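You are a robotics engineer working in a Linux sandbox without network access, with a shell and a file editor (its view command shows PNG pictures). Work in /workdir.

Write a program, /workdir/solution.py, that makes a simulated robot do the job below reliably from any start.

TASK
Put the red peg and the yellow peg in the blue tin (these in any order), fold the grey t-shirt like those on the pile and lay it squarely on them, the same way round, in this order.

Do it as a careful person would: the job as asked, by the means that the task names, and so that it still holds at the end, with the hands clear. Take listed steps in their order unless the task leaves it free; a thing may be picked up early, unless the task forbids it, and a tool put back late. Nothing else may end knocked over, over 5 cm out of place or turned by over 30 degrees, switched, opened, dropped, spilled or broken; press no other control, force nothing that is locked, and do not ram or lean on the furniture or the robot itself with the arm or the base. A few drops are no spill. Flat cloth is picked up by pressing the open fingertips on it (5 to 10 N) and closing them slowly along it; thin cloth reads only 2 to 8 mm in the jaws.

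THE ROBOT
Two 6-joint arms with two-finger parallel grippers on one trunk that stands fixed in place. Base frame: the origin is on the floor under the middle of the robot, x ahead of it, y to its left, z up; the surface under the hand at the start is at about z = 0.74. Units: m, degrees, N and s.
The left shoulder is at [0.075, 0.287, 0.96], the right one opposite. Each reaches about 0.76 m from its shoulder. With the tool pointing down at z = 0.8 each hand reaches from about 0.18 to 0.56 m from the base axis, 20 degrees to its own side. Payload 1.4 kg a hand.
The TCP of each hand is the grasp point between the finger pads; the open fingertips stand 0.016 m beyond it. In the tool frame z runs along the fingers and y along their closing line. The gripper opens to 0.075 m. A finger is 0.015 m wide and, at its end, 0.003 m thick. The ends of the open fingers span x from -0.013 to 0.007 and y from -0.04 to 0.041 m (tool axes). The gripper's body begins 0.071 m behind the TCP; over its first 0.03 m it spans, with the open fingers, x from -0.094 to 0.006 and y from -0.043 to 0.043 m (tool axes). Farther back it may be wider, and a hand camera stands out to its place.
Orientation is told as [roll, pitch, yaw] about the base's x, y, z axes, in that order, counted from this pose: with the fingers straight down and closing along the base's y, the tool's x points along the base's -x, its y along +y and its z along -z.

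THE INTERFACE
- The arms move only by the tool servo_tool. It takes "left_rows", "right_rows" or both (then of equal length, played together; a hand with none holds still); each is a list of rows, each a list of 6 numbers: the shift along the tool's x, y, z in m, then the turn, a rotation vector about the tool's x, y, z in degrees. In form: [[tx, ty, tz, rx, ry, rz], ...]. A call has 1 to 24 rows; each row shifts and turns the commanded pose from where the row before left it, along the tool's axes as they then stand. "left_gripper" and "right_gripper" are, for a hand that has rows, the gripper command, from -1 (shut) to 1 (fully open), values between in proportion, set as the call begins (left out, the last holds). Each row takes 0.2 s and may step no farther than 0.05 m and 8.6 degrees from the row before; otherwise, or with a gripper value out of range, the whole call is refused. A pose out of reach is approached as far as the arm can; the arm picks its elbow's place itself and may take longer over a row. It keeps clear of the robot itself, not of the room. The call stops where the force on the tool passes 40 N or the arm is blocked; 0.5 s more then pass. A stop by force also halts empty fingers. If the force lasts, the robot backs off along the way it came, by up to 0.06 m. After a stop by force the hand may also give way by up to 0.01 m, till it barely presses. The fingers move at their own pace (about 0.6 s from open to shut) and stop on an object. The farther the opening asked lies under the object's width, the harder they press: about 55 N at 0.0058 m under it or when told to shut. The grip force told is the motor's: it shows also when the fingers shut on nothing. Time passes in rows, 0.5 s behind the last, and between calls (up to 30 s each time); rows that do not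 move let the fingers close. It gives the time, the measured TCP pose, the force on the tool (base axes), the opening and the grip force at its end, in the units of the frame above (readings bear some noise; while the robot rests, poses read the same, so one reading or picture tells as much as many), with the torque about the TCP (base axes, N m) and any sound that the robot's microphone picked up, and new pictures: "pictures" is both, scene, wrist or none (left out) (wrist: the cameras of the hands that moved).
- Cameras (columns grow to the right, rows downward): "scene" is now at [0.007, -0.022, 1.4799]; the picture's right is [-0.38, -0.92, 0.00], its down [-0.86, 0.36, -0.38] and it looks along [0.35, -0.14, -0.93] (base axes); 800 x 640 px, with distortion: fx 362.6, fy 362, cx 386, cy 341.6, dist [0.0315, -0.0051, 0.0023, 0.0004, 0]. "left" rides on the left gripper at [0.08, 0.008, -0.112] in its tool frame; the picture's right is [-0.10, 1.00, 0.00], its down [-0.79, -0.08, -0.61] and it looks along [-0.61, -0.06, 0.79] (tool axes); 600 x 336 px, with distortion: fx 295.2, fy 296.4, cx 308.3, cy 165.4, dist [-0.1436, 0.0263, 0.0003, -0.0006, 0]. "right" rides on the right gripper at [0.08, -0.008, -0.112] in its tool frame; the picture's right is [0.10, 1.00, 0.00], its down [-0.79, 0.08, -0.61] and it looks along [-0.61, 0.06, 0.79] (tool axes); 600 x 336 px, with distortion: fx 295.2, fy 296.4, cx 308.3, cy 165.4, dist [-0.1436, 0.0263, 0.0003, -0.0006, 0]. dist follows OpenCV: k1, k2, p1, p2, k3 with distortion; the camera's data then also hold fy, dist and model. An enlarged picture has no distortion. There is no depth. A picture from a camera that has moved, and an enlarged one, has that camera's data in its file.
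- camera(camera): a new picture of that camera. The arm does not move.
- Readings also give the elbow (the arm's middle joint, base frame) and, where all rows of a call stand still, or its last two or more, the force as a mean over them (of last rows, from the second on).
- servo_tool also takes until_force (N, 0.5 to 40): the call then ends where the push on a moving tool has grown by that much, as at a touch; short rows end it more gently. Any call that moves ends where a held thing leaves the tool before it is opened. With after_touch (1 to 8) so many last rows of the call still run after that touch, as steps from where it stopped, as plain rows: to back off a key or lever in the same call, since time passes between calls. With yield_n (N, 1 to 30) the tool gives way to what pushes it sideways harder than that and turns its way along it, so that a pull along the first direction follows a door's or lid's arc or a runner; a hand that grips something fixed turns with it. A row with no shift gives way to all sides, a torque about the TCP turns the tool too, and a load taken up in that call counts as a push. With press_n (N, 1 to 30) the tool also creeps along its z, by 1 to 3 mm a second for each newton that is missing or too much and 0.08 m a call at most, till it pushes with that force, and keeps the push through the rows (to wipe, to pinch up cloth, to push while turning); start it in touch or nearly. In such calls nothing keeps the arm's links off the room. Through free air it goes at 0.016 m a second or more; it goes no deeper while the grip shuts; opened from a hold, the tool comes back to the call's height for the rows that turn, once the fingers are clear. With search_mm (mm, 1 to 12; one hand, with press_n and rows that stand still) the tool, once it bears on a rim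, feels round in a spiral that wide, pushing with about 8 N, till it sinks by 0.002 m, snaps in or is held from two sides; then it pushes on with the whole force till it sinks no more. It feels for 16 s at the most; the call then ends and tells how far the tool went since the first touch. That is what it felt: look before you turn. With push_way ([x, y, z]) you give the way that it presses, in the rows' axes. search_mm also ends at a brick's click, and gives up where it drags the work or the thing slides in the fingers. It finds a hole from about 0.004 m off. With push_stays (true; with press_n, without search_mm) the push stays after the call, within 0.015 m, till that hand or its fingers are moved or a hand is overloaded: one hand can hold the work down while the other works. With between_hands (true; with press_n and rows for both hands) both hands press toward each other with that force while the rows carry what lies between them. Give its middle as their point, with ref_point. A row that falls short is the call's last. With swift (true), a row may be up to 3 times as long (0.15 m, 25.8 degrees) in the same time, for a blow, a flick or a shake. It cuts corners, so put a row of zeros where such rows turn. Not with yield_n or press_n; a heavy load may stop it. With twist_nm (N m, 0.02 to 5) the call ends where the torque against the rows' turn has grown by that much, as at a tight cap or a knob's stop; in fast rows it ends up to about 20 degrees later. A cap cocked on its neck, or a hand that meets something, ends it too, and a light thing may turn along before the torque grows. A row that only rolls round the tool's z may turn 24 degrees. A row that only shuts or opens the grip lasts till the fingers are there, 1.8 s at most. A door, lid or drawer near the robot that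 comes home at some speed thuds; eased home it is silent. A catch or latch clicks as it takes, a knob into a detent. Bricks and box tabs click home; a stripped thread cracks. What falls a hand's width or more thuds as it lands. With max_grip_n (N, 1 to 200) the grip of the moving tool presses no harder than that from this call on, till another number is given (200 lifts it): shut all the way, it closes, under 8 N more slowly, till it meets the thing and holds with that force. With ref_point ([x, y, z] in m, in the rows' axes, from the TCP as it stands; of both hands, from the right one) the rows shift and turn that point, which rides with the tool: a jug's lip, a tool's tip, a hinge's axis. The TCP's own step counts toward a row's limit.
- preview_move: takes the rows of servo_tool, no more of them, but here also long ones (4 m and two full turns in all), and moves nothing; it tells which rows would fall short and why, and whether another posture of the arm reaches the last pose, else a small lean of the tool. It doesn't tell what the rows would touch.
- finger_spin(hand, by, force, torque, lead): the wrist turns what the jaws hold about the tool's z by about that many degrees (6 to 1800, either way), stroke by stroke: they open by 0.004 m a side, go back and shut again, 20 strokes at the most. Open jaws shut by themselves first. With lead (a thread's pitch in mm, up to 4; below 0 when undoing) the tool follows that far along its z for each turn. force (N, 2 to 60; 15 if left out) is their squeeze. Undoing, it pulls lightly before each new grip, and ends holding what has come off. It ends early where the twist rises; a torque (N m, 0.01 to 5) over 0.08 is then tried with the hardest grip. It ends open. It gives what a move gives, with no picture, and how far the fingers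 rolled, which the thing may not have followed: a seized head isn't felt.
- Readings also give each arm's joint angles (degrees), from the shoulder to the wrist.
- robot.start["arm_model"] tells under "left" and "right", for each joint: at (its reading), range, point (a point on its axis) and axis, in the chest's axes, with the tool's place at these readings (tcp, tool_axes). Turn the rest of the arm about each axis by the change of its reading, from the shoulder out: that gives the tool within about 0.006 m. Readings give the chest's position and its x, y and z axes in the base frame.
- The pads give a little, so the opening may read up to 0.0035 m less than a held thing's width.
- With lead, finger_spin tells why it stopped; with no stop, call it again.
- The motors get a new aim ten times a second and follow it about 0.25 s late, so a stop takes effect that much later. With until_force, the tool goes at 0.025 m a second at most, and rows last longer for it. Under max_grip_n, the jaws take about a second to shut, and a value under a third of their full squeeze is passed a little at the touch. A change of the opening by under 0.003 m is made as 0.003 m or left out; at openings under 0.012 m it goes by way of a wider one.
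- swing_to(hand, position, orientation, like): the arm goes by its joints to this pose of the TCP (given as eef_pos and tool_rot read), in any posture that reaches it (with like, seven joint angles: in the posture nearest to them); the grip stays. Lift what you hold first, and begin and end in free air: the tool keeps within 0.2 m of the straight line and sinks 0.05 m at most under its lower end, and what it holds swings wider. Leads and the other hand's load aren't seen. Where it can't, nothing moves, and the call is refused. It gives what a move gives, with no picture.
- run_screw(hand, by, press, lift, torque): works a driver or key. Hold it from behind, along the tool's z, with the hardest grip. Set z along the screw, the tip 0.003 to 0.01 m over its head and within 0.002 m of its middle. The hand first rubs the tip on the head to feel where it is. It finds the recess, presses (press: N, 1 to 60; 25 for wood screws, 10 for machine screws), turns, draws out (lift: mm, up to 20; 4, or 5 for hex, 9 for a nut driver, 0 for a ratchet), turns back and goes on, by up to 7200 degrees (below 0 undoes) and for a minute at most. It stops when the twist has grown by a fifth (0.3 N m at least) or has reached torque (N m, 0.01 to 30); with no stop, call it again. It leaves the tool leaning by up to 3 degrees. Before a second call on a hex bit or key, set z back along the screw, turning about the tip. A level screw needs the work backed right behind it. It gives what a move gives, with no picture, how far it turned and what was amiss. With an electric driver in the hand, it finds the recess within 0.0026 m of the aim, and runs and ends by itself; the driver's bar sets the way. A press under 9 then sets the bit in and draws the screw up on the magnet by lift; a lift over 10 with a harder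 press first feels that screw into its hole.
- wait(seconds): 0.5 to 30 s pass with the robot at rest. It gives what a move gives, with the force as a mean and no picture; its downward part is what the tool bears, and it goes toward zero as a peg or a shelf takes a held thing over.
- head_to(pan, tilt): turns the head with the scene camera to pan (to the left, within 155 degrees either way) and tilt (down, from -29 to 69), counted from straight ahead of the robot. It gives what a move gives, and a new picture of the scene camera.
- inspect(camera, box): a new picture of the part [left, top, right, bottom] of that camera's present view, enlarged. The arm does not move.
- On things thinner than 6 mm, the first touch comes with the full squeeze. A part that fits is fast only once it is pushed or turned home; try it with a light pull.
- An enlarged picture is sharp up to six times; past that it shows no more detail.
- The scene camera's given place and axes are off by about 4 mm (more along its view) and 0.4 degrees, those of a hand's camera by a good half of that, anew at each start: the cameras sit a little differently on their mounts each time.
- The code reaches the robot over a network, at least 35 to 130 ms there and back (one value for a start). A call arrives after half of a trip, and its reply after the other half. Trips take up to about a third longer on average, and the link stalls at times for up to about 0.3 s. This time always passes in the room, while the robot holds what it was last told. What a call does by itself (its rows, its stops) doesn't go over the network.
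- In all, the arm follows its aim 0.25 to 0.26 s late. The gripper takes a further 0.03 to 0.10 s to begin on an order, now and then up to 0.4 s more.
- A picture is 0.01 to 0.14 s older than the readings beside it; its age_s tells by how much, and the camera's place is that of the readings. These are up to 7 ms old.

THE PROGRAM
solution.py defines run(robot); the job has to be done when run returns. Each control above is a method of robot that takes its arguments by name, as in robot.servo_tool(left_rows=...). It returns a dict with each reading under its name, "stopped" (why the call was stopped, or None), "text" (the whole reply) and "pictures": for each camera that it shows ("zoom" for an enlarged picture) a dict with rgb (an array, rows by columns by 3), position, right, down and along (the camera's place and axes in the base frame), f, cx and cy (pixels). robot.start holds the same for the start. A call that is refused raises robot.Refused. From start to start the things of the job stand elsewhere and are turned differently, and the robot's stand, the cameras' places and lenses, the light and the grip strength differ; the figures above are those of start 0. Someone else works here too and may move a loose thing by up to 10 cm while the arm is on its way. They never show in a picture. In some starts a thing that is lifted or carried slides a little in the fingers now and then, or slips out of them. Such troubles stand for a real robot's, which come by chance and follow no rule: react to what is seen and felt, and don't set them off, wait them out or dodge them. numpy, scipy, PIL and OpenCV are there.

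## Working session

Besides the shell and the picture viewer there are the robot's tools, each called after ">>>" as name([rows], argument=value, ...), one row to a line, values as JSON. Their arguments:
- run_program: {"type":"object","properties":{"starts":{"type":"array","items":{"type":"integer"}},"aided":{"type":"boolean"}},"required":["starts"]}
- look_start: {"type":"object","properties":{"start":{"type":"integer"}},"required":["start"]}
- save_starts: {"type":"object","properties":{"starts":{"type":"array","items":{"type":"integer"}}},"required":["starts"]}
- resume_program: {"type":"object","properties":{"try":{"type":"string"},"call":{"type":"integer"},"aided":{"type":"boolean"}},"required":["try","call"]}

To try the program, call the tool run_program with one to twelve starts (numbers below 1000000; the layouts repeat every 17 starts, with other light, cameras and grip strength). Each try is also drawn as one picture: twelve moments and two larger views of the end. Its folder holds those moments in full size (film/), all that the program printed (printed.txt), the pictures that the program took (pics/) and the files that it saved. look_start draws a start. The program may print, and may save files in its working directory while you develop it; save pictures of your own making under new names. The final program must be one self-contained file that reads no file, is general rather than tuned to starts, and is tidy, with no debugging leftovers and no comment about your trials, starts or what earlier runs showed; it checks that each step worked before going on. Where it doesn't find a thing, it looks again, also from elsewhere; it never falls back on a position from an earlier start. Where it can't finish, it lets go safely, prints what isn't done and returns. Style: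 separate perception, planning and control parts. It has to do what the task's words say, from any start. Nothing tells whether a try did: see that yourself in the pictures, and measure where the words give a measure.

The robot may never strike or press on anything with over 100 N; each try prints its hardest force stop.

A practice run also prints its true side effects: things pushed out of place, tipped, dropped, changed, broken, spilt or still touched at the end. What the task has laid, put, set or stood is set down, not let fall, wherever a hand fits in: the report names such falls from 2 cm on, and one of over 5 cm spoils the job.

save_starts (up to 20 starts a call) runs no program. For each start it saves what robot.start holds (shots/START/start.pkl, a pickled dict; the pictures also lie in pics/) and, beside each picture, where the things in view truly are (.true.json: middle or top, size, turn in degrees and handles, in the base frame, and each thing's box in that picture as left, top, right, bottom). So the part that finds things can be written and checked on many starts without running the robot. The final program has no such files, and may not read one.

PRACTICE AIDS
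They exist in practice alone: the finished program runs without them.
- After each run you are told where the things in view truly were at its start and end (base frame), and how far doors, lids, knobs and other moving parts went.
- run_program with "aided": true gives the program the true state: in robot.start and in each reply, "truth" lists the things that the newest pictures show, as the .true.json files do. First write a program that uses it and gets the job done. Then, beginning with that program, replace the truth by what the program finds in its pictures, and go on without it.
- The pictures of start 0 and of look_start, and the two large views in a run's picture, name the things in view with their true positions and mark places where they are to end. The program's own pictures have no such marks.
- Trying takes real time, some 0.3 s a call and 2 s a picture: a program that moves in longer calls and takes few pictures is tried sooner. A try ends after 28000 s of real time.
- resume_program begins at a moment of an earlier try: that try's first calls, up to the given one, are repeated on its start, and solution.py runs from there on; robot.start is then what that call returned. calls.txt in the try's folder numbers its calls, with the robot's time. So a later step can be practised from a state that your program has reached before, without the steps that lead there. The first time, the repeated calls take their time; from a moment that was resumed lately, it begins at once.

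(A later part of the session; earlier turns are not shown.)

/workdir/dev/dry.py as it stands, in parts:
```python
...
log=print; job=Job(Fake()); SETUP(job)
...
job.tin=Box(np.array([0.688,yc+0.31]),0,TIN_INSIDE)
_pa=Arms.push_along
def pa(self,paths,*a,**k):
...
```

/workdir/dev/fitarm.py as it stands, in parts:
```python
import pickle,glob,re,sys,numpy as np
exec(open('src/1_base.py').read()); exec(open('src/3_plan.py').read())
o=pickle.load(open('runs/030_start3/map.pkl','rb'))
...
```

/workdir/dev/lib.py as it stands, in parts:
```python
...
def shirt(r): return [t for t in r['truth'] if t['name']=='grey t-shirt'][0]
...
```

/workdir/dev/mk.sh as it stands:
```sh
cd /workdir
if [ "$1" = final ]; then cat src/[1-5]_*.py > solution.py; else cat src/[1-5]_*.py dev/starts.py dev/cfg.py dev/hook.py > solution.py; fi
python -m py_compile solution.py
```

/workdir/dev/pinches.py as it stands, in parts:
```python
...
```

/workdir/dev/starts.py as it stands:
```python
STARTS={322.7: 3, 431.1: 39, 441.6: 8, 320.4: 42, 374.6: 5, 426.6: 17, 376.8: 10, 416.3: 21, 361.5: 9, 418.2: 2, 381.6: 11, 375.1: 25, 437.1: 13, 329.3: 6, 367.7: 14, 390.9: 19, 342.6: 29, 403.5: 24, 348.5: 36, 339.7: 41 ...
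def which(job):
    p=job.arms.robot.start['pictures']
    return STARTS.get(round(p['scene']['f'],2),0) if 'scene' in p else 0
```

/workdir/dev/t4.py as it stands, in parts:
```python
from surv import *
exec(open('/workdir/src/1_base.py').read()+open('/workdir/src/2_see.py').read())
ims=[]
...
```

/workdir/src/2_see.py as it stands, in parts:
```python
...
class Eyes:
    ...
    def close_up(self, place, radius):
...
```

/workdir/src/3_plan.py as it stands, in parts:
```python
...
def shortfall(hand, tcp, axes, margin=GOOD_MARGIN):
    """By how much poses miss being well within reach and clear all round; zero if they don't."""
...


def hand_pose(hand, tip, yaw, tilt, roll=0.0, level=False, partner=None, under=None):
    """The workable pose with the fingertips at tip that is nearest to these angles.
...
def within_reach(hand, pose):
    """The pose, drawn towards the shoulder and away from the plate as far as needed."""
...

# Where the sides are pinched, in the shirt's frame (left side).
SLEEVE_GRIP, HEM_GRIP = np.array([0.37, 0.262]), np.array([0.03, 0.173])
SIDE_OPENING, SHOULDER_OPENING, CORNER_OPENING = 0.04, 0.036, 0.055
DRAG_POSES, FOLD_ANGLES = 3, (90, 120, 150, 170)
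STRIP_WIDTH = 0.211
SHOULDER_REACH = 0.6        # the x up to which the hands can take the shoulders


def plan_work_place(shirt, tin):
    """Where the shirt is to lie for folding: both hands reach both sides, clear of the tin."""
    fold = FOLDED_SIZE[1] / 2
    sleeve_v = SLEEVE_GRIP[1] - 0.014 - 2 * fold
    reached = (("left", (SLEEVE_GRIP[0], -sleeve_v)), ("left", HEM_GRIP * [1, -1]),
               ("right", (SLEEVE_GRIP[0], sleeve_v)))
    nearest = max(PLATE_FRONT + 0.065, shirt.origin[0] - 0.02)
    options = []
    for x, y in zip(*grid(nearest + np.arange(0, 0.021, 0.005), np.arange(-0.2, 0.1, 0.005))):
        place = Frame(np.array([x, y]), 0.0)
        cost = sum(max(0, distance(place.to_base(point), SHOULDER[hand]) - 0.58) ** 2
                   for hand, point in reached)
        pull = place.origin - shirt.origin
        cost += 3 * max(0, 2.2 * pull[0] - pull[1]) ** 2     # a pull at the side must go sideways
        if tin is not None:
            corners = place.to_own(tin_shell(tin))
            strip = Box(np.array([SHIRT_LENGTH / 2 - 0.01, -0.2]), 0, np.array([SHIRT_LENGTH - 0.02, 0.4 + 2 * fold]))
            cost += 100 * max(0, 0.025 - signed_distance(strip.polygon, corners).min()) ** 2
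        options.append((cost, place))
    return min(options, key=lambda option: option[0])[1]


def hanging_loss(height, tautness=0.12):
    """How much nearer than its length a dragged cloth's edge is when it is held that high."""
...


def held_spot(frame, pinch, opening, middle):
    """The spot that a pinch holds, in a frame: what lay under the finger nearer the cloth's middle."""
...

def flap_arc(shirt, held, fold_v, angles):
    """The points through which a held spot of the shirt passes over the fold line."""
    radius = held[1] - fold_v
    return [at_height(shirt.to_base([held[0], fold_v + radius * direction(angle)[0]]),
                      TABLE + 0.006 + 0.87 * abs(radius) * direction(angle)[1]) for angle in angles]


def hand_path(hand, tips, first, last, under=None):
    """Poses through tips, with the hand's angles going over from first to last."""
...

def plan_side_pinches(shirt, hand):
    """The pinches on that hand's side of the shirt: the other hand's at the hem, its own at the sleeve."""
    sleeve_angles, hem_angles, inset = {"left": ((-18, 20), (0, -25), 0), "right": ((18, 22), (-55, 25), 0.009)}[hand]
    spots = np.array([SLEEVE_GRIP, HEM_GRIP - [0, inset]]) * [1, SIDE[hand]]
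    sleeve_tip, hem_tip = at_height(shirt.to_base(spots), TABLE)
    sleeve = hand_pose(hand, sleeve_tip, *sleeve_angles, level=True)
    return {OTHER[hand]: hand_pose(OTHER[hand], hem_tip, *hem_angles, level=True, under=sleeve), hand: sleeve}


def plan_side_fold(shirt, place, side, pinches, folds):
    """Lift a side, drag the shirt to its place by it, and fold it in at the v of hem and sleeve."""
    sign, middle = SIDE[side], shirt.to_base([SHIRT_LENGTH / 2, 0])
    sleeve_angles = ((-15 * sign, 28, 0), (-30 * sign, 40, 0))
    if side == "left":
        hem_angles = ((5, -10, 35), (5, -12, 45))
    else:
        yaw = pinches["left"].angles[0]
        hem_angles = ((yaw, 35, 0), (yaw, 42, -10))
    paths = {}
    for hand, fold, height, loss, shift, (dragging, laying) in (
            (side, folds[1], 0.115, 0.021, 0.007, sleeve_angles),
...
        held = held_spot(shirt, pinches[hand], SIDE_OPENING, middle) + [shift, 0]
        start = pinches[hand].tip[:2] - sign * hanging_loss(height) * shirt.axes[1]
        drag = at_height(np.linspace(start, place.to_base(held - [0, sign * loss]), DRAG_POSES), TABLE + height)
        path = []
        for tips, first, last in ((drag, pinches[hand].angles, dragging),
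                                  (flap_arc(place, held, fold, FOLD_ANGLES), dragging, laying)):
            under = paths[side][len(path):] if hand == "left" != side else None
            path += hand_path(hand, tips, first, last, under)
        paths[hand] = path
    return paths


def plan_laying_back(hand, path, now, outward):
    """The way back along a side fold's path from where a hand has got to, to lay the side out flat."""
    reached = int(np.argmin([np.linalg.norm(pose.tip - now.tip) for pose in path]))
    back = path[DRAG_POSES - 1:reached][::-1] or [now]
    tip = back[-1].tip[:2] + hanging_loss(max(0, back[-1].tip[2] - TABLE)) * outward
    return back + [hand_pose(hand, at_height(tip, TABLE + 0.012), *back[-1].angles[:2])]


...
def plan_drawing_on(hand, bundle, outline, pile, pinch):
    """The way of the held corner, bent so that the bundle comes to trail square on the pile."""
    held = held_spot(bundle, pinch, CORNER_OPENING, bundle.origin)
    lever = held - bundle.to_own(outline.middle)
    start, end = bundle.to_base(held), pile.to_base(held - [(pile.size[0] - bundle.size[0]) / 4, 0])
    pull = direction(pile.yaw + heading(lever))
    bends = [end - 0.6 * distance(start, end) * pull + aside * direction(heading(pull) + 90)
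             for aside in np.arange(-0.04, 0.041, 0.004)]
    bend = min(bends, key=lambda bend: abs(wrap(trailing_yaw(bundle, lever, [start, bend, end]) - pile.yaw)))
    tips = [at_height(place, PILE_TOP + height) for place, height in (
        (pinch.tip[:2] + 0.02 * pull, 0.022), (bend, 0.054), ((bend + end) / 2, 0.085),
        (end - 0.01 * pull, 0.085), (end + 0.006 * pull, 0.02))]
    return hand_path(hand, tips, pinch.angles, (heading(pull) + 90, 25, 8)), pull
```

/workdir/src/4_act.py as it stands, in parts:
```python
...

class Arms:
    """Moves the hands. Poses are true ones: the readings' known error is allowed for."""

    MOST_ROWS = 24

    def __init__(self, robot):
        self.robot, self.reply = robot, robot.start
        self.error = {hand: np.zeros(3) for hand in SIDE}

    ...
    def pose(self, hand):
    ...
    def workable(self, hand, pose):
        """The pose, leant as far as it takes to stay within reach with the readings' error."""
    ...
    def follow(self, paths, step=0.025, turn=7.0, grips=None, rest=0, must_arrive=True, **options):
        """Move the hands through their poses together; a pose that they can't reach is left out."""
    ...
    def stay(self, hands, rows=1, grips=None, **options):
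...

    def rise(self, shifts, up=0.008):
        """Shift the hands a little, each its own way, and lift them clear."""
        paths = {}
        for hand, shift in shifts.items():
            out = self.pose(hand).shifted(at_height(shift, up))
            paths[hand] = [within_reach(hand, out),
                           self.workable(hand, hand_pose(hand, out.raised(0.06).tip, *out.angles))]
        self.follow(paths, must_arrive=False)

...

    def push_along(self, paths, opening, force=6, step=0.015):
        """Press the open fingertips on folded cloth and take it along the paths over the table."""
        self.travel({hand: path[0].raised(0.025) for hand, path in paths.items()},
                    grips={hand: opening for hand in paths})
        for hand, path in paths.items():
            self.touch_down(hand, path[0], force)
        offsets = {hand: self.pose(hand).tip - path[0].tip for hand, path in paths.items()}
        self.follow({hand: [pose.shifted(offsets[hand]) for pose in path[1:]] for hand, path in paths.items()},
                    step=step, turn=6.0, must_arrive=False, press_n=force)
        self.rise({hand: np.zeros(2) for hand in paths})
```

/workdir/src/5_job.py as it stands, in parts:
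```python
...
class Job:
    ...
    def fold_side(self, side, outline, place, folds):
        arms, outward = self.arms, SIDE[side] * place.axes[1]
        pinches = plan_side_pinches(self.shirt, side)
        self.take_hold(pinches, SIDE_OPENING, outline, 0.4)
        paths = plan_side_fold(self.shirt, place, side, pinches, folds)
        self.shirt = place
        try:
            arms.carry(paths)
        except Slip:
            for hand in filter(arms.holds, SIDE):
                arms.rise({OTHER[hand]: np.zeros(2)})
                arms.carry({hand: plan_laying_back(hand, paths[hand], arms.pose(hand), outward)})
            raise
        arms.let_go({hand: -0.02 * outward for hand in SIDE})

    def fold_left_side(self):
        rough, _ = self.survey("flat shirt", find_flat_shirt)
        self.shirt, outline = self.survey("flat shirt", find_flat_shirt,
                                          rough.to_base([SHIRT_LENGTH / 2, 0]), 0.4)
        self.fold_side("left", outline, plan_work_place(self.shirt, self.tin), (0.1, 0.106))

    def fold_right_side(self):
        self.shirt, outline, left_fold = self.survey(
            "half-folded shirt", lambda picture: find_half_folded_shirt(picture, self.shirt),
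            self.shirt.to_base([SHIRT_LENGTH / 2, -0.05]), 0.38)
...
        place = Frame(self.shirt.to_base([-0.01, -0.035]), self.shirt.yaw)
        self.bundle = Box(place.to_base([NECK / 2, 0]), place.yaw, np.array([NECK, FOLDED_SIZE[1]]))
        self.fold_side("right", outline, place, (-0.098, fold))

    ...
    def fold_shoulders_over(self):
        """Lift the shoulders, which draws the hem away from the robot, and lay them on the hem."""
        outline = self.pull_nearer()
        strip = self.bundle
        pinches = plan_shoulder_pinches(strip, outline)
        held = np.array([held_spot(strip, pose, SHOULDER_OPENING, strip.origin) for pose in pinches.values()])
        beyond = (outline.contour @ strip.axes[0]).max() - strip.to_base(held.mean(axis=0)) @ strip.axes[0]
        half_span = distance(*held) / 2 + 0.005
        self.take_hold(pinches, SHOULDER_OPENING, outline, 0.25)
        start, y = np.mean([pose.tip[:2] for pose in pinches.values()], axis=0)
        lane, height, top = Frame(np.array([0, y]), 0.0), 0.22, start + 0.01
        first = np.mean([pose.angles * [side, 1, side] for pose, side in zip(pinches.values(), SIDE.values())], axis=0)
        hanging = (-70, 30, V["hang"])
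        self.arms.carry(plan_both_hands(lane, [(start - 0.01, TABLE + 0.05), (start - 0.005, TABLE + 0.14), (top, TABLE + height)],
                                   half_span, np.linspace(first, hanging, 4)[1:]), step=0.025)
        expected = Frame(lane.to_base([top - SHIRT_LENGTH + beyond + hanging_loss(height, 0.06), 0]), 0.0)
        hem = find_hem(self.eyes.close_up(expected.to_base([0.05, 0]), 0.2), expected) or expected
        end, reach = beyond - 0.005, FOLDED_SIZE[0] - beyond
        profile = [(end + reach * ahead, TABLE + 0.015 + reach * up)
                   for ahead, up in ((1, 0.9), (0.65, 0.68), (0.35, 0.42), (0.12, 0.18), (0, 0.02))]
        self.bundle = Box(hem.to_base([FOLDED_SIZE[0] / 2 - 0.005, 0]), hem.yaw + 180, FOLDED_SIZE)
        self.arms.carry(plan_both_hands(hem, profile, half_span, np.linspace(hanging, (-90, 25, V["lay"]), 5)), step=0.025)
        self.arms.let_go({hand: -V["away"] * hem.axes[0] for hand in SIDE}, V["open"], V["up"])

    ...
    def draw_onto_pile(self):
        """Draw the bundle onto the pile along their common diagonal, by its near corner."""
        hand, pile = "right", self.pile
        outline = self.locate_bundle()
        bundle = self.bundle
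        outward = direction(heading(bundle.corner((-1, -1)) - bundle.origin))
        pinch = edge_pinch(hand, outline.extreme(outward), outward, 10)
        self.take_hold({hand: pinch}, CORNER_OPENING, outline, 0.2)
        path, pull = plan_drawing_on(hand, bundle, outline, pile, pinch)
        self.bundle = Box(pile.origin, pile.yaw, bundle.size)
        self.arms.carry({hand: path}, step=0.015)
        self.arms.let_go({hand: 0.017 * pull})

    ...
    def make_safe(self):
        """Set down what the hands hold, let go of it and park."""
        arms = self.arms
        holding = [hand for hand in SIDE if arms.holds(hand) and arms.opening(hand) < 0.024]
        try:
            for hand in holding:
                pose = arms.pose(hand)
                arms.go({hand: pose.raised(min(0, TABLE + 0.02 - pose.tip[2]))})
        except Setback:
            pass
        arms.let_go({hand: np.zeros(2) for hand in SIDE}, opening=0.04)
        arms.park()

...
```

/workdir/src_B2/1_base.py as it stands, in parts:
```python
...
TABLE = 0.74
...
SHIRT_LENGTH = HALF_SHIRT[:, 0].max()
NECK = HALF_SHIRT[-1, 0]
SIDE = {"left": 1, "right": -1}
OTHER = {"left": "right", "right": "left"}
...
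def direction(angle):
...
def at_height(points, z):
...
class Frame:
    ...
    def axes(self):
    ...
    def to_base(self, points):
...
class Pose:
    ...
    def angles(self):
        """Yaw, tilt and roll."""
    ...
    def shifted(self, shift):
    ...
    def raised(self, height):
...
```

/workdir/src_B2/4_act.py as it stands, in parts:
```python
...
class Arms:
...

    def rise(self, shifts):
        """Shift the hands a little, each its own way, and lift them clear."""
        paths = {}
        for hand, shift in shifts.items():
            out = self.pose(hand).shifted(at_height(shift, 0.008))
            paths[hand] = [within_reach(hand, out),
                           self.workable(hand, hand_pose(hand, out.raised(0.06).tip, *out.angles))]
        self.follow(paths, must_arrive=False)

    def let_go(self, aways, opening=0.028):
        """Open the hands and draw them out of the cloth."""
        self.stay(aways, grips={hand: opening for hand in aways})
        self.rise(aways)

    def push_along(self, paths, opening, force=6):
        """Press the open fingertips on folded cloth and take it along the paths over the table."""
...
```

View /workdir/tmp/a.png

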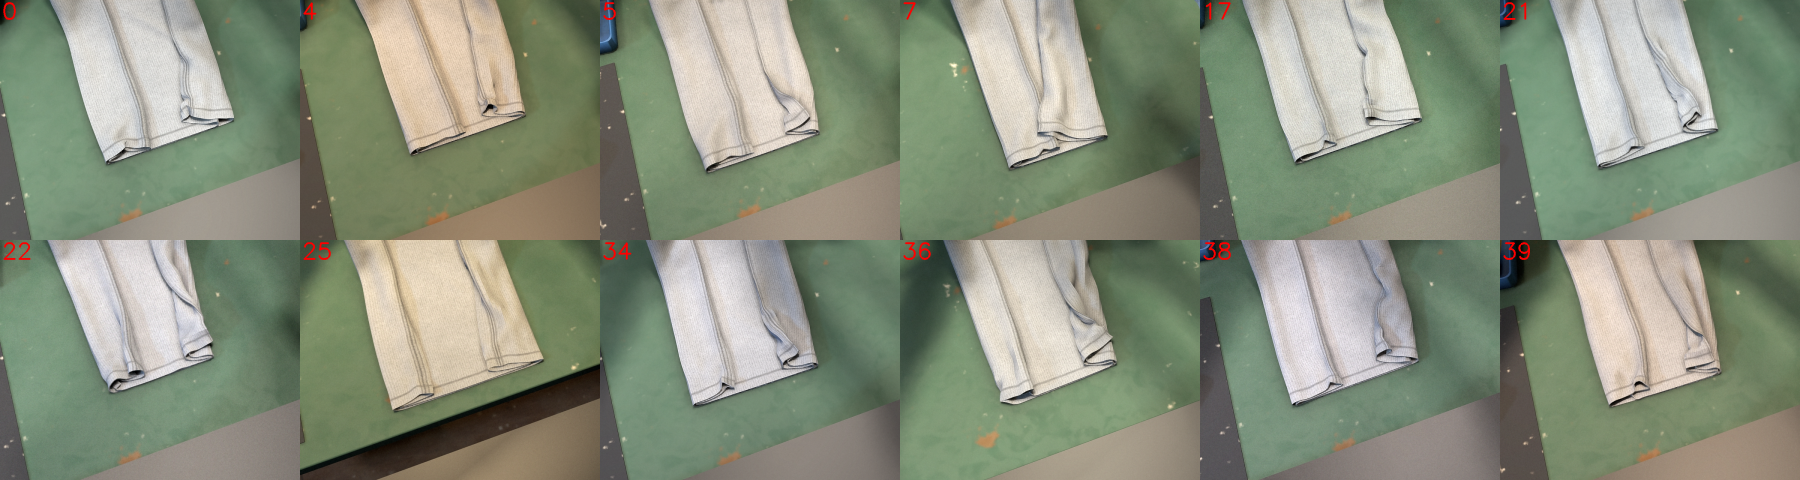

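```bash
cd /workdir && sed -n '/^== 3/,/^== end/p' runs/033_start2/log.txt | grep -v "^      T" | cut -c1-190 | tail -n +8 | head -30; python dev/pinches.py '039_start*' | cut -c1-250
```

```text
2 l 39_start0 [-18.  20.  -0.] [  1. -10.  -1.] 1.0 -0.3 -1.9 0.99 3.9 9
2 l 39_start4 [-18.  20.   0.] [-3. -8. -1.] -1.7 -1.0 1.1 0.95 3.8 11
2 l 39_start5 [-18.  20.   0.] [ 2.  5. -2.] 2.8 -2.1 0.7 0.99 2.7 58
2 l 39_start7 [-18.  19.   0.] [-0. -8. -1.] -2.0 0.0 2.8 0.96 3.6 9
2 l 9_start17 [-18.  20.  -0.] [ 9. -6.  1.] 1.4 -0.3 -0.5 0.96 1.9 55
2 l 9_start21 [-18.  20.   0.] [ 2. -1.  4.] 0.4 -0.3 2.3 0.99 3.4 8
2 l 9_start22 [-18.  20.   0.] [ 1. -1. -4.] 2.4 -2.6 0.0 1.0 2.3 57
2 l 9_start25 [-18.  38.   0.] [ 5. -5. -1.] 1.9 -2.6 2.9 1.0 3.1 6
2 l 9_start34 [-18.  20.   0.] [  4. -10.  -2.] 0.7 -0.1 -1.3 0.97 3.7 7
2 l 9_start36 [-18.  22.   0.] [-2.  5. -4.] -0.4 -2.2 0.5 1.0 2.2 52
2 l 9_start38 [-18.  19.   0.] [ 1. -3.  2.] -0.1 -0.1 0.7 0.42 3.7 12
2 l 9_start39 [-18.  19.   0.] [-7. 11. -8.] 0.8 -4.8 -1.2 1.0 3.0 11
2 r 39_start0 [ -0. -26.  -1.] [-4. -5. -0.] -0.9 -0.3 0.3 1.0 3.7 18
2 r 39_start5 [ -1. -27.  -0.] [-1. -1.  0.] -0.3 -0.5 0.5 0.53 2.7 58
2 r 39_start7 [ -0. -26.   0.] [-1.  4.  1.] 0.3 -0.3 0.1 0.37 3.7 8
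2 r 9_start21 [ -1. -27.   0.] [-4.  0.  0.] 0.4 -0.4 0.2 1.0 2.9 51
2 r 9_start25 [ -0. -20.  -0.] [10. -7. -3.] -0.8 0.7 1.9 1.0 3.3 6
2 r 9_start34 [ -1. -27.  -1.] [-2. -8.  1.] -0.8 -0.4 -0.3 1.0 2.0 56
2 r 9_start36 [ -0. -25.   0.] [7. 3. 0.] -0.2 0.8 1.7 0.95 3.9 17
2 r 9_start38 [ -1. -27.   0.] [1. 1. 0.] 0.1 -0.0 0.1 1.0 3.7 15
3 l 39_start0 [-65.  29.  -0.] [-1.  2. -2.] 1.3 -1.2 -3.5 1.0 2.4 9
3 l 39_start4 [-65.  25.   0.] [-9.  3.  0.] 0.8 -1.0 1.2 1.0 3.2 7
3 l 39_start5 [-65.  25.   0.] [ 10.  15. -12.] 1.3 -4.5 -0.8 0.99 3.7 20
3 l 39_start7 [-75.  46.   0.] [ -6.   4. -10.] -1.6 -1.7 1.5 0.98 4.5 9
3 l 9_start17 [-65.  28.  -0.] [-0.  2. -2.] 1.4 -1.2 -2.9 1.0 2.6 14
3 l 9_start21 [-65.  24.   0.] [-5.  7. -1.] 1.3 -1.8 1.2 1.0 3.7 18
3 l 9_start22 [-70.  22.   0.] [ 12.  10. -12.] 0.6 -5.4 -1.5 1.0 4.6 11
3 l 9_start25 [-55.  25.  -0.] [10. 12. -3.] 2.7 -2.4 1.6 1.0 2.0 16
3 l 9_start34 [-65.  28.  -1.] [ 1.  4. -4.] 1.5 -1.7 -2.7 1.0 4.3 14
3 l 9_start36 [-65.  42.  -0.] [ 14.  16. -20.] 1.1 -4.8 -1.3 0.99 3.9 14
3 l 9_start38 [-65.  25.   0.] [-1.  3. -2.] 0.9 -2.0 0.8 1.0 2.8 6
3 l 9_start39 [-65.  20.   0.] [  3.  20. -15.] 1.5 -5.8 -0.8 0.99 4.3 14
3 r 39_start0 [18. 22.  0.] [-3. -5. -1.] -0.1 0.2 -1.8 0.5 2.7 7
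3 r 39_start4 [18. 22.  0.] [4. 4. 0.] -1.6 0.3 -1.4 0.79 2.0 51
3 r 39_start5 [18. 22.  1.] [ 1.  4. -2.] -2.0 -1.1 -0.1 0.95 3.5 10
3 r 39_start7 [18. 21.  1.] [-0.  6. -0.] -3.1 -1.4 -0.7 0.69 2.4 54
3 r 9_start17 [18. 22. -0.] [-3. -0. -0.] 1.0 0.7 -0.4 0.65 2.6 55
3 r 9_start21 [18. 22.  0.] [5. 4. 7.] 0.5 -0.0 -0.3 0.72 3.4 20
3 r 9_start22 [18. 22.  0.] [3. 5. 0.] -2.4 -0.9 -0.1 0.82 2.6 18
3 r 9_start25 [18. 28.  0.] [-0.  2. -1.] -3.2 -0.7 -1.3 0.93 3.7 6
3 r 9_start34 [18. 22. -0.] [-1. -1. -1.] 1.6 0.1 -1.4 0.74 3.6 8
3 r 9_start36 [18. 23.  0.] [-2. 11.  0.] -3.4 -2.9 0.5 0.77 3.1 7
3 r 9_start38 [18. 23. -0.] [13.  8.  1.] -1.2 -0.4 -2.0 0.76 2.8 11
3 r 9_start39 [18. 22.  1.] [-1.  6.  0.] -1.1 -1.8 0.5 0.84 3.7 18
4 l 39_start0 [-71.  41.  -3.] [-5. -7.  1.] 4.6 -2.2 -2.0 0.89 2.9 19
4 l 39_start4 [-70.  45.  -2.] [-10.  -2.   0.] 1.4 -3.0 -0.1 0.88 1.7 51
4 l 39_start5 [-70.  37.  -2.] [-4.  4. -8.] 1.3 -2.6 0.1 0.91 2.0 58
4 l 39_start7 [-61.  47.  -2.] [-8. -1. -3.] 1.8 -0.4 -0.2 0.79 3.0 18
4 l 9_start17 [-64.  36.  -2.] [-2. -4.  1.] 2.9 -2.3 -0.7 0.82 2.9 8
4 l 9_start21 [-71.  40.  -1.] [-1.  1. -3.] 1.3 -1.8 -0.2 0.82 2.5 51
4 l 9_start22 [-70.  42.  -1.] [-7.  1. -7.] 1.4 -3.9 -0.6 0.89 1.7 58
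4 l 9_start25 [-69.  38.  -2.] [ 3.  1. -5.] 2.0 -4.1 1.1 0.86 1.5 58
4 l 9_start34 [-67.  40.  -2.] [-4. -4. -0.] 3.8 -2.8 -0.3 0.87 2.4 10
4 l 9_start36 [-65.  35.  -2.] [-3.  4. -8.] 0.8 -1.8 -0.1 0.83 3.4 13
4 l 9_start38 [-68.  36.  -2.] [ 0. -2.  1.] 1.7 -3.2 1.7 0.88 0.6 1
4 l 9_start38 [-68.  36.  -2.] [ 0. -2.  1.] 1.7 -3.2 1.7 0.88 1.9 3
4 l 9_start38 [-68.  36.  -2.] [ 0. -2.  1.] 1.7 -3.2 1.7 0.88 4.3 8
4 l 9_start39 [-68.  36.  -1.] [-2. -3. -1.] 2.4 -0.1 -0.0 0.13 1.8 58
4 r 39_start0 [70. 25.  2.] [ 0. -4. -2.] 1.1 -0.4 0.9 0.52 4.4 34
4 r 39_start4 [71. 25.  2.] [-5. -2. -3.] -2.1 -1.4 1.0 0.41 4.1 51
4 r 39_start5 [67. 33.  2.] [-13.   1.  -4.] -1.5 -1.2 1.9 1.0 1.8 58
4 r 39_start7 [71. 25.  2.] [-0.  1. -2.] -1.1 -2.2 0.6 0.66 4.6 15
4 r 9_start17 [67. 31.  2.] [-11.   0.  -4.] 1.5 -1.6 1.4 0.7 3.2 9
4 r 9_start21 [71. 31.  2.] [-9.  2.  0.] -1.2 -1.2 1.8 0.85 1.1 51
4 r 9_start22 [72. 25.  2.] [-3. -4. -4.] -0.6 -1.2 1.3 0.6 3.5 20
4 r 9_start25 [67. 29.  2.] [-3.  2. -0.] -2.4 -3.1 1.3 0.95 3.5 6
4 r 9_start34 [69. 25.  2.] [-6. -4. -2.] 0.3 0.1 0.6 0.67 4.1 20
4 r 9_start36 [71. 33.  2.] [-3. -0. -3.] -1.5 -3.4 0.9 0.51 3.4 14
4 r 9_start38 [73. 25.  2.] [-8.  6.  0.] -1.3 -1.6 1.5 0.55 4.3 8
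4 r 9_start39 [69. 32.  3.] [-3.  1. -1.] -0.9 -1.7 1.1 0.52 2.7 58
7 r 39_start0 [-32.  10.   7.] [-4. -5. -1.] -0.6 -0.7 -0.5 1.0 5.0 55
7 r 39_start4 [-34.  14.   7.] [-3. -5.  0.] -1.4 0.1 0.2 1.0 5.2 50
7 r 39_start5 [-39.  11.   7.] [-4.  6. -4.] -0.2 -0.2 0.2 1.0 6.3 34
7 r 39_start7 [-69.  10.   7.] [-7.  0. -7.] -1.7 -1.1 -1.6 0.88 6.1 30
7 r 9_start17 [-48.  10.   7.] [-1.  1. -0.] -0.1 -0.2 -0.5 0.89 7.4 23
7 r 9_start21 [-37.  11.   7.] [-2. -3. -0.] -0.0 -0.2 -0.5 1.0 7.3 18
7 r 9_start22 [-29.  22.   7.] [-2.  2. -2.] 0.2 -0.6 0.4 1.0 4.1 21
7 r 9_start25 [-45.  10.   7.] [3. 0. 2.] 0.3 0.7 0.9 1.0 6.6 37
7 r 9_start34 [-48.  10.   7.] [-2. -2.  1.] 0.3 -0.8 -2.4 1.0 6.1 30
7 r 9_start36 [-64.  10.   7.] [-8.  0. -1.] -1.0 0.5 0.7 0.84 6.7 39
7 r 9_start38 [-43.   9.   7.] [ 4. -2.  3.] 0.5 0.4 -0.7 1.0 5.3 51
7 r 9_start39 [-48.  10.   7.] [-14.   2.  -2.] 2.1 -0.8 0.8 0.81 6.6 31
```

```bash
cd /workdir && cat > dev/sub.py <<'E'
P='src/3_plan.py'; J='src/5_job.py'; S='src/2_see.py'; A='src/4_act.py'; B='src/1_base.py'
def sub(f,a,b):
    s=open(f).read(); assert s.count(a)>=1,(f,a); open(f,'w').write(s.replace(a,b))
def between(f,a,b,new):
    s=open(f).read(); i=s.index(a); j=s.index(b,i) if b else len(s); open(f,'w').write(s[:i]+new+s[j:])
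E
python - <<'E'
exec(open('dev/sub.py').read())
between(P,'# Where the sides are pinched','def plan_work_place','''# Where the sides are pinched, in the shirt's frame (left side).
SLEEVE_GRIP, HEM_GRIP = np.array([0.37, 0.268]), np.array([0.026, 0.178])
SIDE_OPENING, SHOULDER_OPENING, CORNER_OPENING = 0.034, 0.036, 0.055
DRAG_POSES, FOLD_ANGLES = 3, (90, 120, 150, 170)
SHOULDER_REACH = 0.6        # the x up to which the hands can take the shoulders


''')
sub(P,'sleeve_v = SLEEVE_GRIP[1] - 0.014 - 2 * fold','sleeve_v = SLEEVE_GRIP[1] - 0.02 - 2 * fold')
sub(P,'''def flap_arc(shirt, held, fold_v, angles):''','''def flap_arc(shirt, held, fold_v, lowest):''')
sub(P,'''TABLE + 0.006 + 0.87 * abs(radius) * direction(angle)[1]) for angle in angles]''','''TABLE + max(lowest, 0.006 + 0.87 * abs(radius) * direction(angle)[1])) for angle in FOLD_ANGLES]''')
between(P,'def plan_side_pinches','def plan_laying_back','''def plan_side_pinches(shirt, hand):
    """The pinches on that hand's side of the shirt: the other hand's at the hem, its own at the sleeve."""
    sign = SIDE[hand]
    hem_angles, inset = {"left": ((0, -25), (0, 0)), "right": ((-55, 25), (0.006, 0.006))}[hand]
    sleeve_tip, hem_tip = at_height(shirt.to_base(np.array([SLEEVE_GRIP - V["grip"], HEM_GRIP - inset]) * [1, sign]), TABLE)
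    sleeve = hand_pose(hand, sleeve_tip, V["yaw"] * sign, 22, level=True)
    return {OTHER[hand]: hand_pose(OTHER[hand], hem_tip, *hem_angles, level=True, under=sleeve), hand: sleeve}


def plan_side_fold(shirt, place, side, pinches, folds):
    """Lift a side, drag the shirt to its place by it, and fold it in at the v of hem and sleeve."""
    sign, middle = SIDE[side], shirt.to_base([SHIRT_LENGTH / 2, 0])
    sleeve_angles = ((-5 * sign, 28, 0), (-30 * sign, 40, 0))
    if side == "left":
        hem_angles, tautening = ((5, -10, 30), (5, -12, 38)), 0.007
    else:
        yaw = pinches["left"].angles[0]
        hem_angles, tautening = V["hem"] or ((yaw, 35, 0), (yaw, 42, -10)), 0.013
    paths = {}
    for hand, fold, height, loss, shift, (dragging, laying) in (
            (side, folds[1], 0.115, 0.021, tautening, sleeve_angles),
            (OTHER[side], folds[0], 0.04, 0.004, 0.002, hem_angles)):
        held = held_spot(shirt, pinches[hand], SIDE_OPENING, middle) + [shift, 0]
        start = pinches[hand].tip[:2] - sign * hanging_loss(height) * shirt.axes[1]
        drag = at_height(np.linspace(start, place.to_base(held - [0, sign * loss]), DRAG_POSES), TABLE + height)
        path = []
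        for tips, first, last in ((drag, pinches[hand].angles, dragging),
                                  (flap_arc(place, held, fold, 0.023), dragging, laying)):
            under = paths[side][len(path):] if hand == "left" != side else None
            path += hand_path(hand, tips, first, last, under)
        paths[hand] = path
    return paths


''')
between(A,'    def rise(self','    def push_along','''    def rise(self, shifts):
        """Shift the hands a little, each its own way, and lift them clear."""
        paths = {}
        for hand, shift in shifts.items():
            out = self.pose(hand).shifted(shift)
            paths[hand] = [within_reach(hand, out),
                           self.workable(hand, hand_pose(hand, out.raised(0.06).tip, *out.angles))]
        self.follow(paths, must_arrive=False)

    def let_go(self, aways, opening=0.024):
        """Open the hands and draw them out of the cloth."""
        self.stay(aways, grips={hand: opening for hand in aways})
        self.rise(aways)

''')
sub(A,'self.rise({hand: np.zeros(2) for hand in paths})','self.rise({hand: STRAIGHT_UP for hand in paths})')
sub(A,'class Arms:','STRAIGHT_UP = np.array([0, 0, 0.008])\n\n\nclass Arms:')
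sub(J,'arms.rise({OTHER[hand]: np.zeros(2)})','arms.rise({OTHER[hand]: STRAIGHT_UP})')
sub(J,'arms.let_go({hand: -0.02 * outward for hand in SIDE})','arms.let_go({side: at_height(-0.03 * outward, 0.003), OTHER[side]: at_height(-0.015 * outward, 0.006)})')
sub(J,'self.arms.let_go({hand: -V["away"] * hem.axes[0] for hand in SIDE}, V["open"], V["up"])','self.arms.let_go({hand: at_height(-0.04 * hem.axes[0], 0.003) for hand in SIDE})')
sub(J,'V["hang"]','8'); sub(J,'V["lay"]','18')
sub(J,'self.arms.let_go({hand: 0.017 * pull})','self.arms.let_go({hand: at_height(0.017 * pull, 0.008)}, opening=0.028)')
sub(J,'arms.let_go({hand: np.zeros(2) for hand in SIDE}, opening=0.04)','arms.let_go({hand: STRAIGHT_UP for hand in SIDE}, opening=0.04)')
sub(J,'(0.1, 0.106))','(0.106, 0.106))')
sub(J,'''        fold = np.clip(np.interp(SLEEVE_GRIP[0], [0, NECK], left_fold) - STRIP_WIDTH, -0.115, -0.1)
''','''        fold = np.interp(left_fold[1], [0.09, 0.12], [-0.11, -0.102])
''')
sub(J,'(-0.098, fold))','(-0.107, fold))')
sub(J,'end, reach = beyond - 0.005,','end, reach = beyond - 0.008,')
sub(P,'end - 0.01 * pull, 0.085), (end + 0.006 * pull, 0.02)','end - 0.012 * pull, 0.085), (end + 0.003 * pull, 0.02)')
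E
cat > dev/cfg.py <<'E'
TRACE="find_flat_shirt find_half_folded_shirt find_bundle find_pile find_hem plan_work_place tin_from_hand peg_in_hand"
WATCH=("grey t-shirt","folded grey t-shirt")
STEPS=range(8)
V={}
def SETUP(job):
    s=which(job); k=[0,5,7,36, 17,22,24,2, 4,39,8,12].index(s)
    V.update([dict(yaw=-18,grip=(-0.002,-0.002)),dict(yaw=30,grip=(0.006,0)),dict(yaw=30,grip=(0.006,0))][k//4]); V["hem"]=[None,None,((-40,15,-15),(-5,-8,-35))][k//4]; log("variant",V)
def FINISH(job): job.eyes.close_up(job.bundle.origin,0.28)
E
sh dev/mk.sh; for a in "22 -0.18 0.184" "24 -0.23 0.184" "8 -0.13 0.284"; do python dev/dry.py $a '[2,3]' | cut -c1-260; done; python - <<'E'
import re
s=open('/workdir/dev/dry.py').read()
if 'PINCH' not in s:
    s=s.replace("_pa=Arms.push_along","_pi=Arms.pinch\ndef pi(self,h,p,*a,**k):\n    print('   PINCH',h[0],p.tip,p.angles.round(),shortfall(h,p.tcp,p.axes).round(1)); return _pi(self,h,p,*a,**k)\nArms.pinch=pi\n_pa=Arms.push_along")
    open('/workdir/dev/dry.py','w').write(s)
E
for a in "22 -0.18 0.184" "24 -0.23 0.184" "8 -0.13 0.284" "2 -0.13 0.234"; do python dev/dry.py $a '[2,3]' | grep PINCH | tr '\n' ' '; echo; done
```

```text
variant {'yaw': 30, 'grip': (0.006, 0), 'hem': None}
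== fold the shirt's left side in
   r [ 0.21 -0.    0.74](0, -25, 0)
   l [0.55 0.09 0.74](30, 22, 0)
   l [0.55 0.04 0.86](18, 28, 0) [0.58 0.11 0.86](7, 26, 0) [0.61 0.18 0.86](-5, 28, 0) [0.61 0.05 0.87](-11, 35, 0) [ 0.61 -0.02  0.86](-18, 42, 0) [ 0.61 -0.08  0.81](-24, 45, -4) [ 0.61 -0.09  0.77](-30, 48, 0)
   r [ 0.21 -0.01  0.78](2, -20, 10) [0.23 0.04 0.78](3, -15, 20) [0.26 0.1  0.78](5, -10, 30) [0.26 0.05 0.79](5, -10, 32) [0.26 0.02 0.79](5, -11, 34) [0.26 0.   0.77](5, -11, 36) [ 0.26 -0.    0.76](5, -12, 38)
   l [ 0.61 -0.12  0.77](-30, 48, 0)!8 [ 0.61 -0.12  0.83](-30, 54, 0)
   r [ 0.26 -0.02  0.77](5, -12, 38) [ 0.26 -0.02  0.83](5, -12, 38)
== fold its right side in
   l [ 0.25 -0.23  0.74](-75, 35, 0)
   r [ 0.59 -0.32  0.74](-30, 22, 0)
   r [ 0.59 -0.28  0.86](-18, 24, 0) [ 0.6  -0.3   0.86](-7, 26, 0) [ 0.61 -0.32  0.86](5, 28, 0) [ 0.61 -0.2   0.87](11, 31, 0) [ 0.61 -0.12  0.86](18, 34, 0) [ 0.61 -0.07  0.81](24, 37, 0) [ 0.61 -0.05  0.77](30, 40, 0)
   l [ 0.25 -0.22  0.78](-75, 37, -4) [ 0.25 -0.24  0.78](-75, 41, 0) [ 0.26 -0.25  0.78](-75, 43, 0) [ 0.26 -0.2   0.8 ](-75, 39, -3) [ 0.26 -0.17  0.79](-75, 40, -5) [ 0.26 -0.14  0.77](-75, 40, -7) [ 0.26 -0.14  0.76](-75, 42, -10)
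   r [ 0.61 -0.02  0.77](30, 40, 0) [ 0.61 -0.02  0.83](30, 40, 0)
   l [ 0.26 -0.12  0.77](-75, 42, -10) [ 0.26 -0.12  0.83](-75, 42, -10)
variant {'yaw': 30, 'grip': (0.006, 0), 'hem': None}
== fold the shirt's left side in
   r [ 0.21 -0.05  0.74](0, -25, 0)
   l [0.55 0.04 0.74](30, 26, 0)
   l [ 0.55 -0.01  0.86](13, 33, -4) [0.58 0.06 0.86](7, 29, 0) [0.61 0.13 0.86](-5, 28, 0) [0.61 0.01 0.87](-11, 39, -4) [ 0.61 -0.07  0.86](-18, 46, -4) [ 0.61 -0.12  0.81](-24, 53, -4) [ 0.61 -0.14  0.77](-30, 56, 0)
   r [ 0.21 -0.06  0.78](2, -20, 10) [ 0.23 -0.    0.78](3, -15, 20) [0.26 0.06 0.78](5, -10, 30) [0.26 0.01 0.79](5, -10, 32) [ 0.26 -0.02  0.79](5, -11, 34) [ 0.26 -0.04  0.77](5, -11, 36) [ 0.26 -0.05  0.76](5, -12, 38)
   l [ 0.6  -0.16  0.77](-30, 56, 0)!7 [ 0.61 -0.17  0.83](-30, 62, -4)
   r [ 0.26 -0.06  0.77](5, -12, 38) [ 0.26 -0.06  0.83](5, -12, 38)
== fold its right side in
   l [ 0.25 -0.27  0.74](-80, 45, 0)
   r [ 0.59 -0.37  0.74](-30, 22, 0)
   r [ 0.59 -0.32  0.86](-18, 24, 0) [ 0.6  -0.34  0.86](-7, 26, 0) [ 0.61 -0.37  0.86](5, 28, 0) [ 0.61 -0.24  0.87](11, 31, 0) [ 0.61 -0.17  0.86](18, 34, 0) [ 0.61 -0.11  0.81](24, 37, 0) [ 0.61 -0.09  0.77](30, 40, 0)
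   l [ 0.25 -0.26  0.78](-80, 48, 0) [ 0.25 -0.28  0.78](-80, 50, 0) [ 0.26 -0.3   0.78](-80, 53, -4) [ 0.26 -0.24  0.8 ](-80, 49, -3) [ 0.26 -0.21  0.79](-75, 46, -5) [ 0.26 -0.19  0.77](-80, 48, -8) [ 0.26 -0.18  0.76](-80, 48, -10)
   r [ 0.61 -0.06  0.77](30, 40, 0) [ 0.61 -0.06  0.83](30, 40, 0)
   l [ 0.26 -0.17  0.77](-80, 48, -10) [ 0.26 -0.17  0.83](-80, 48, -10)
variant {'yaw': 30, 'grip': (0.006, 0), 'hem': ((-40, 15, -15), (-5, -8, -35))}
== fold the shirt's left side in
   r [0.31 0.05 0.74](-20, -25, 0)
   l [0.65 0.14 0.74](25, 38, 0)
   l [0.65 0.09 0.86](15, 41, -4) [0.65 0.16 0.86](5, 35, 0) [0.64 0.23 0.86](-5, 30, 0) [0.64 0.1  0.87](-11, 37, 0) [0.64 0.03 0.86](-18, 42, 0) [ 0.64 -0.03  0.81](-24, 45, -4) [ 0.64 -0.04  0.77](-30, 48, 0)
   r [0.31 0.04 0.78](-12, -20, 10) [0.3  0.1  0.78](-3, -15, 20) [0.29 0.15 0.78](5, -10, 30) [0.29 0.1  0.79](5, -10, 32) [0.29 0.07 0.79](5, -11, 34) [0.29 0.05 0.77](5, -11, 36) [0.29 0.05 0.76](5, -12, 38)
   l [ 0.64 -0.07  0.77](-30, 48, 0)!8 [ 0.64 -0.07  0.83](-30, 54, 0)
   r [0.29 0.03 0.77](5, -12, 38) [0.29 0.03 0.83](5, -12, 38)
== fold its right side in
   l [ 0.28 -0.18  0.74](-55, 29, 0)
   r [ 0.63 -0.27  0.74](-30, 24, 0)
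   r [ 0.63 -0.23  0.86](-18, 29, 0) [ 0.63 -0.25  0.86](-7, 29, 0) [ 0.64 -0.27  0.86](5, 28, 0) [ 0.64 -0.15  0.87](11, 35, 0) [ 0.64 -0.07  0.86](18, 38, 0) [ 0.64 -0.02  0.81](24, 41, 0) [0.64 0.   0.77](30, 42, 0)
   l [ 0.28 -0.17  0.78](-50, 30, -5) [ 0.29 -0.18  0.78](-45, 24, -14) [ 0.29 -0.2   0.78](-40, 19, -19) [ 0.29 -0.15  0.79](-26, 17, -24) [ 0.29 -0.12  0.79](-18, 13, -29) [ 0.29 -0.1   0.77](-9, 6, -34) [ 0.29 -0.09  0.76](-5, -8, -39)
   r [0.64 0.03 0.77](30, 42, 0)!6 [0.64 0.03 0.83](30, 46, 0)
   l [ 0.29 -0.08  0.77](-5, -8, -39) [ 0.29 -0.08  0.83](-5, -8, -39)
   PINCH r [ 0.21  -0.002  0.74 ] [  0. -25.   0.] 0.0    PINCH l [0.548 0.088 0.74 ] [30. 22.  0.] 0.0    PINCH l [ 0.25  -0.227  0.74 ] [-75.  35.   0.] 0.8    PINCH r [ 0.594 -0.323  0.74 ] [-30.  22.   0.] 0.0 
   PINCH r [ 0.21  -0.052  0.74 ] [  0. -25.   0.] 0.0    PINCH l [0.548 0.038 0.74 ] [30. 26.  0.] 0.0    PINCH l [ 0.25  -0.272  0.74 ] [-80.  45.  -0.] 0.0    PINCH r [ 0.594 -0.368  0.74 ] [-30.  22.   0.] 0.0 
   PINCH r [0.31  0.048 0.74 ] [-20. -25.   0.] 0.0    PINCH l [0.648 0.138 0.74 ] [25. 38. -0.] 0.0    PINCH l [ 0.284 -0.177  0.74 ] [-55.  29.   0.] 0.0    PINCH r [ 0.628 -0.273  0.74 ] [-30.  24.   0.] 0.0 
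   PINCH r [0.26  0.048 0.74 ] [ -5. -19.   0.] 0.0    PINCH l [0.598 0.138 0.74 ] [30. 24.  0.] 0.0    PINCH l [ 0.25  -0.177  0.74 ] [-70.  25.   0.] 0.0    PINCH r [ 0.594 -0.273  0.74 ] [-30.  22.   0.] 0.0 
```

```bash
cd /workdir && python - <<'E'
exec(open('dev/sub.py').read())
sub(P,'((-55, 25), (0.006, 0.006))','((-50, 25), (-0.003, 0.006))')
E
sh dev/mk.sh
```

```text
(no output)
```

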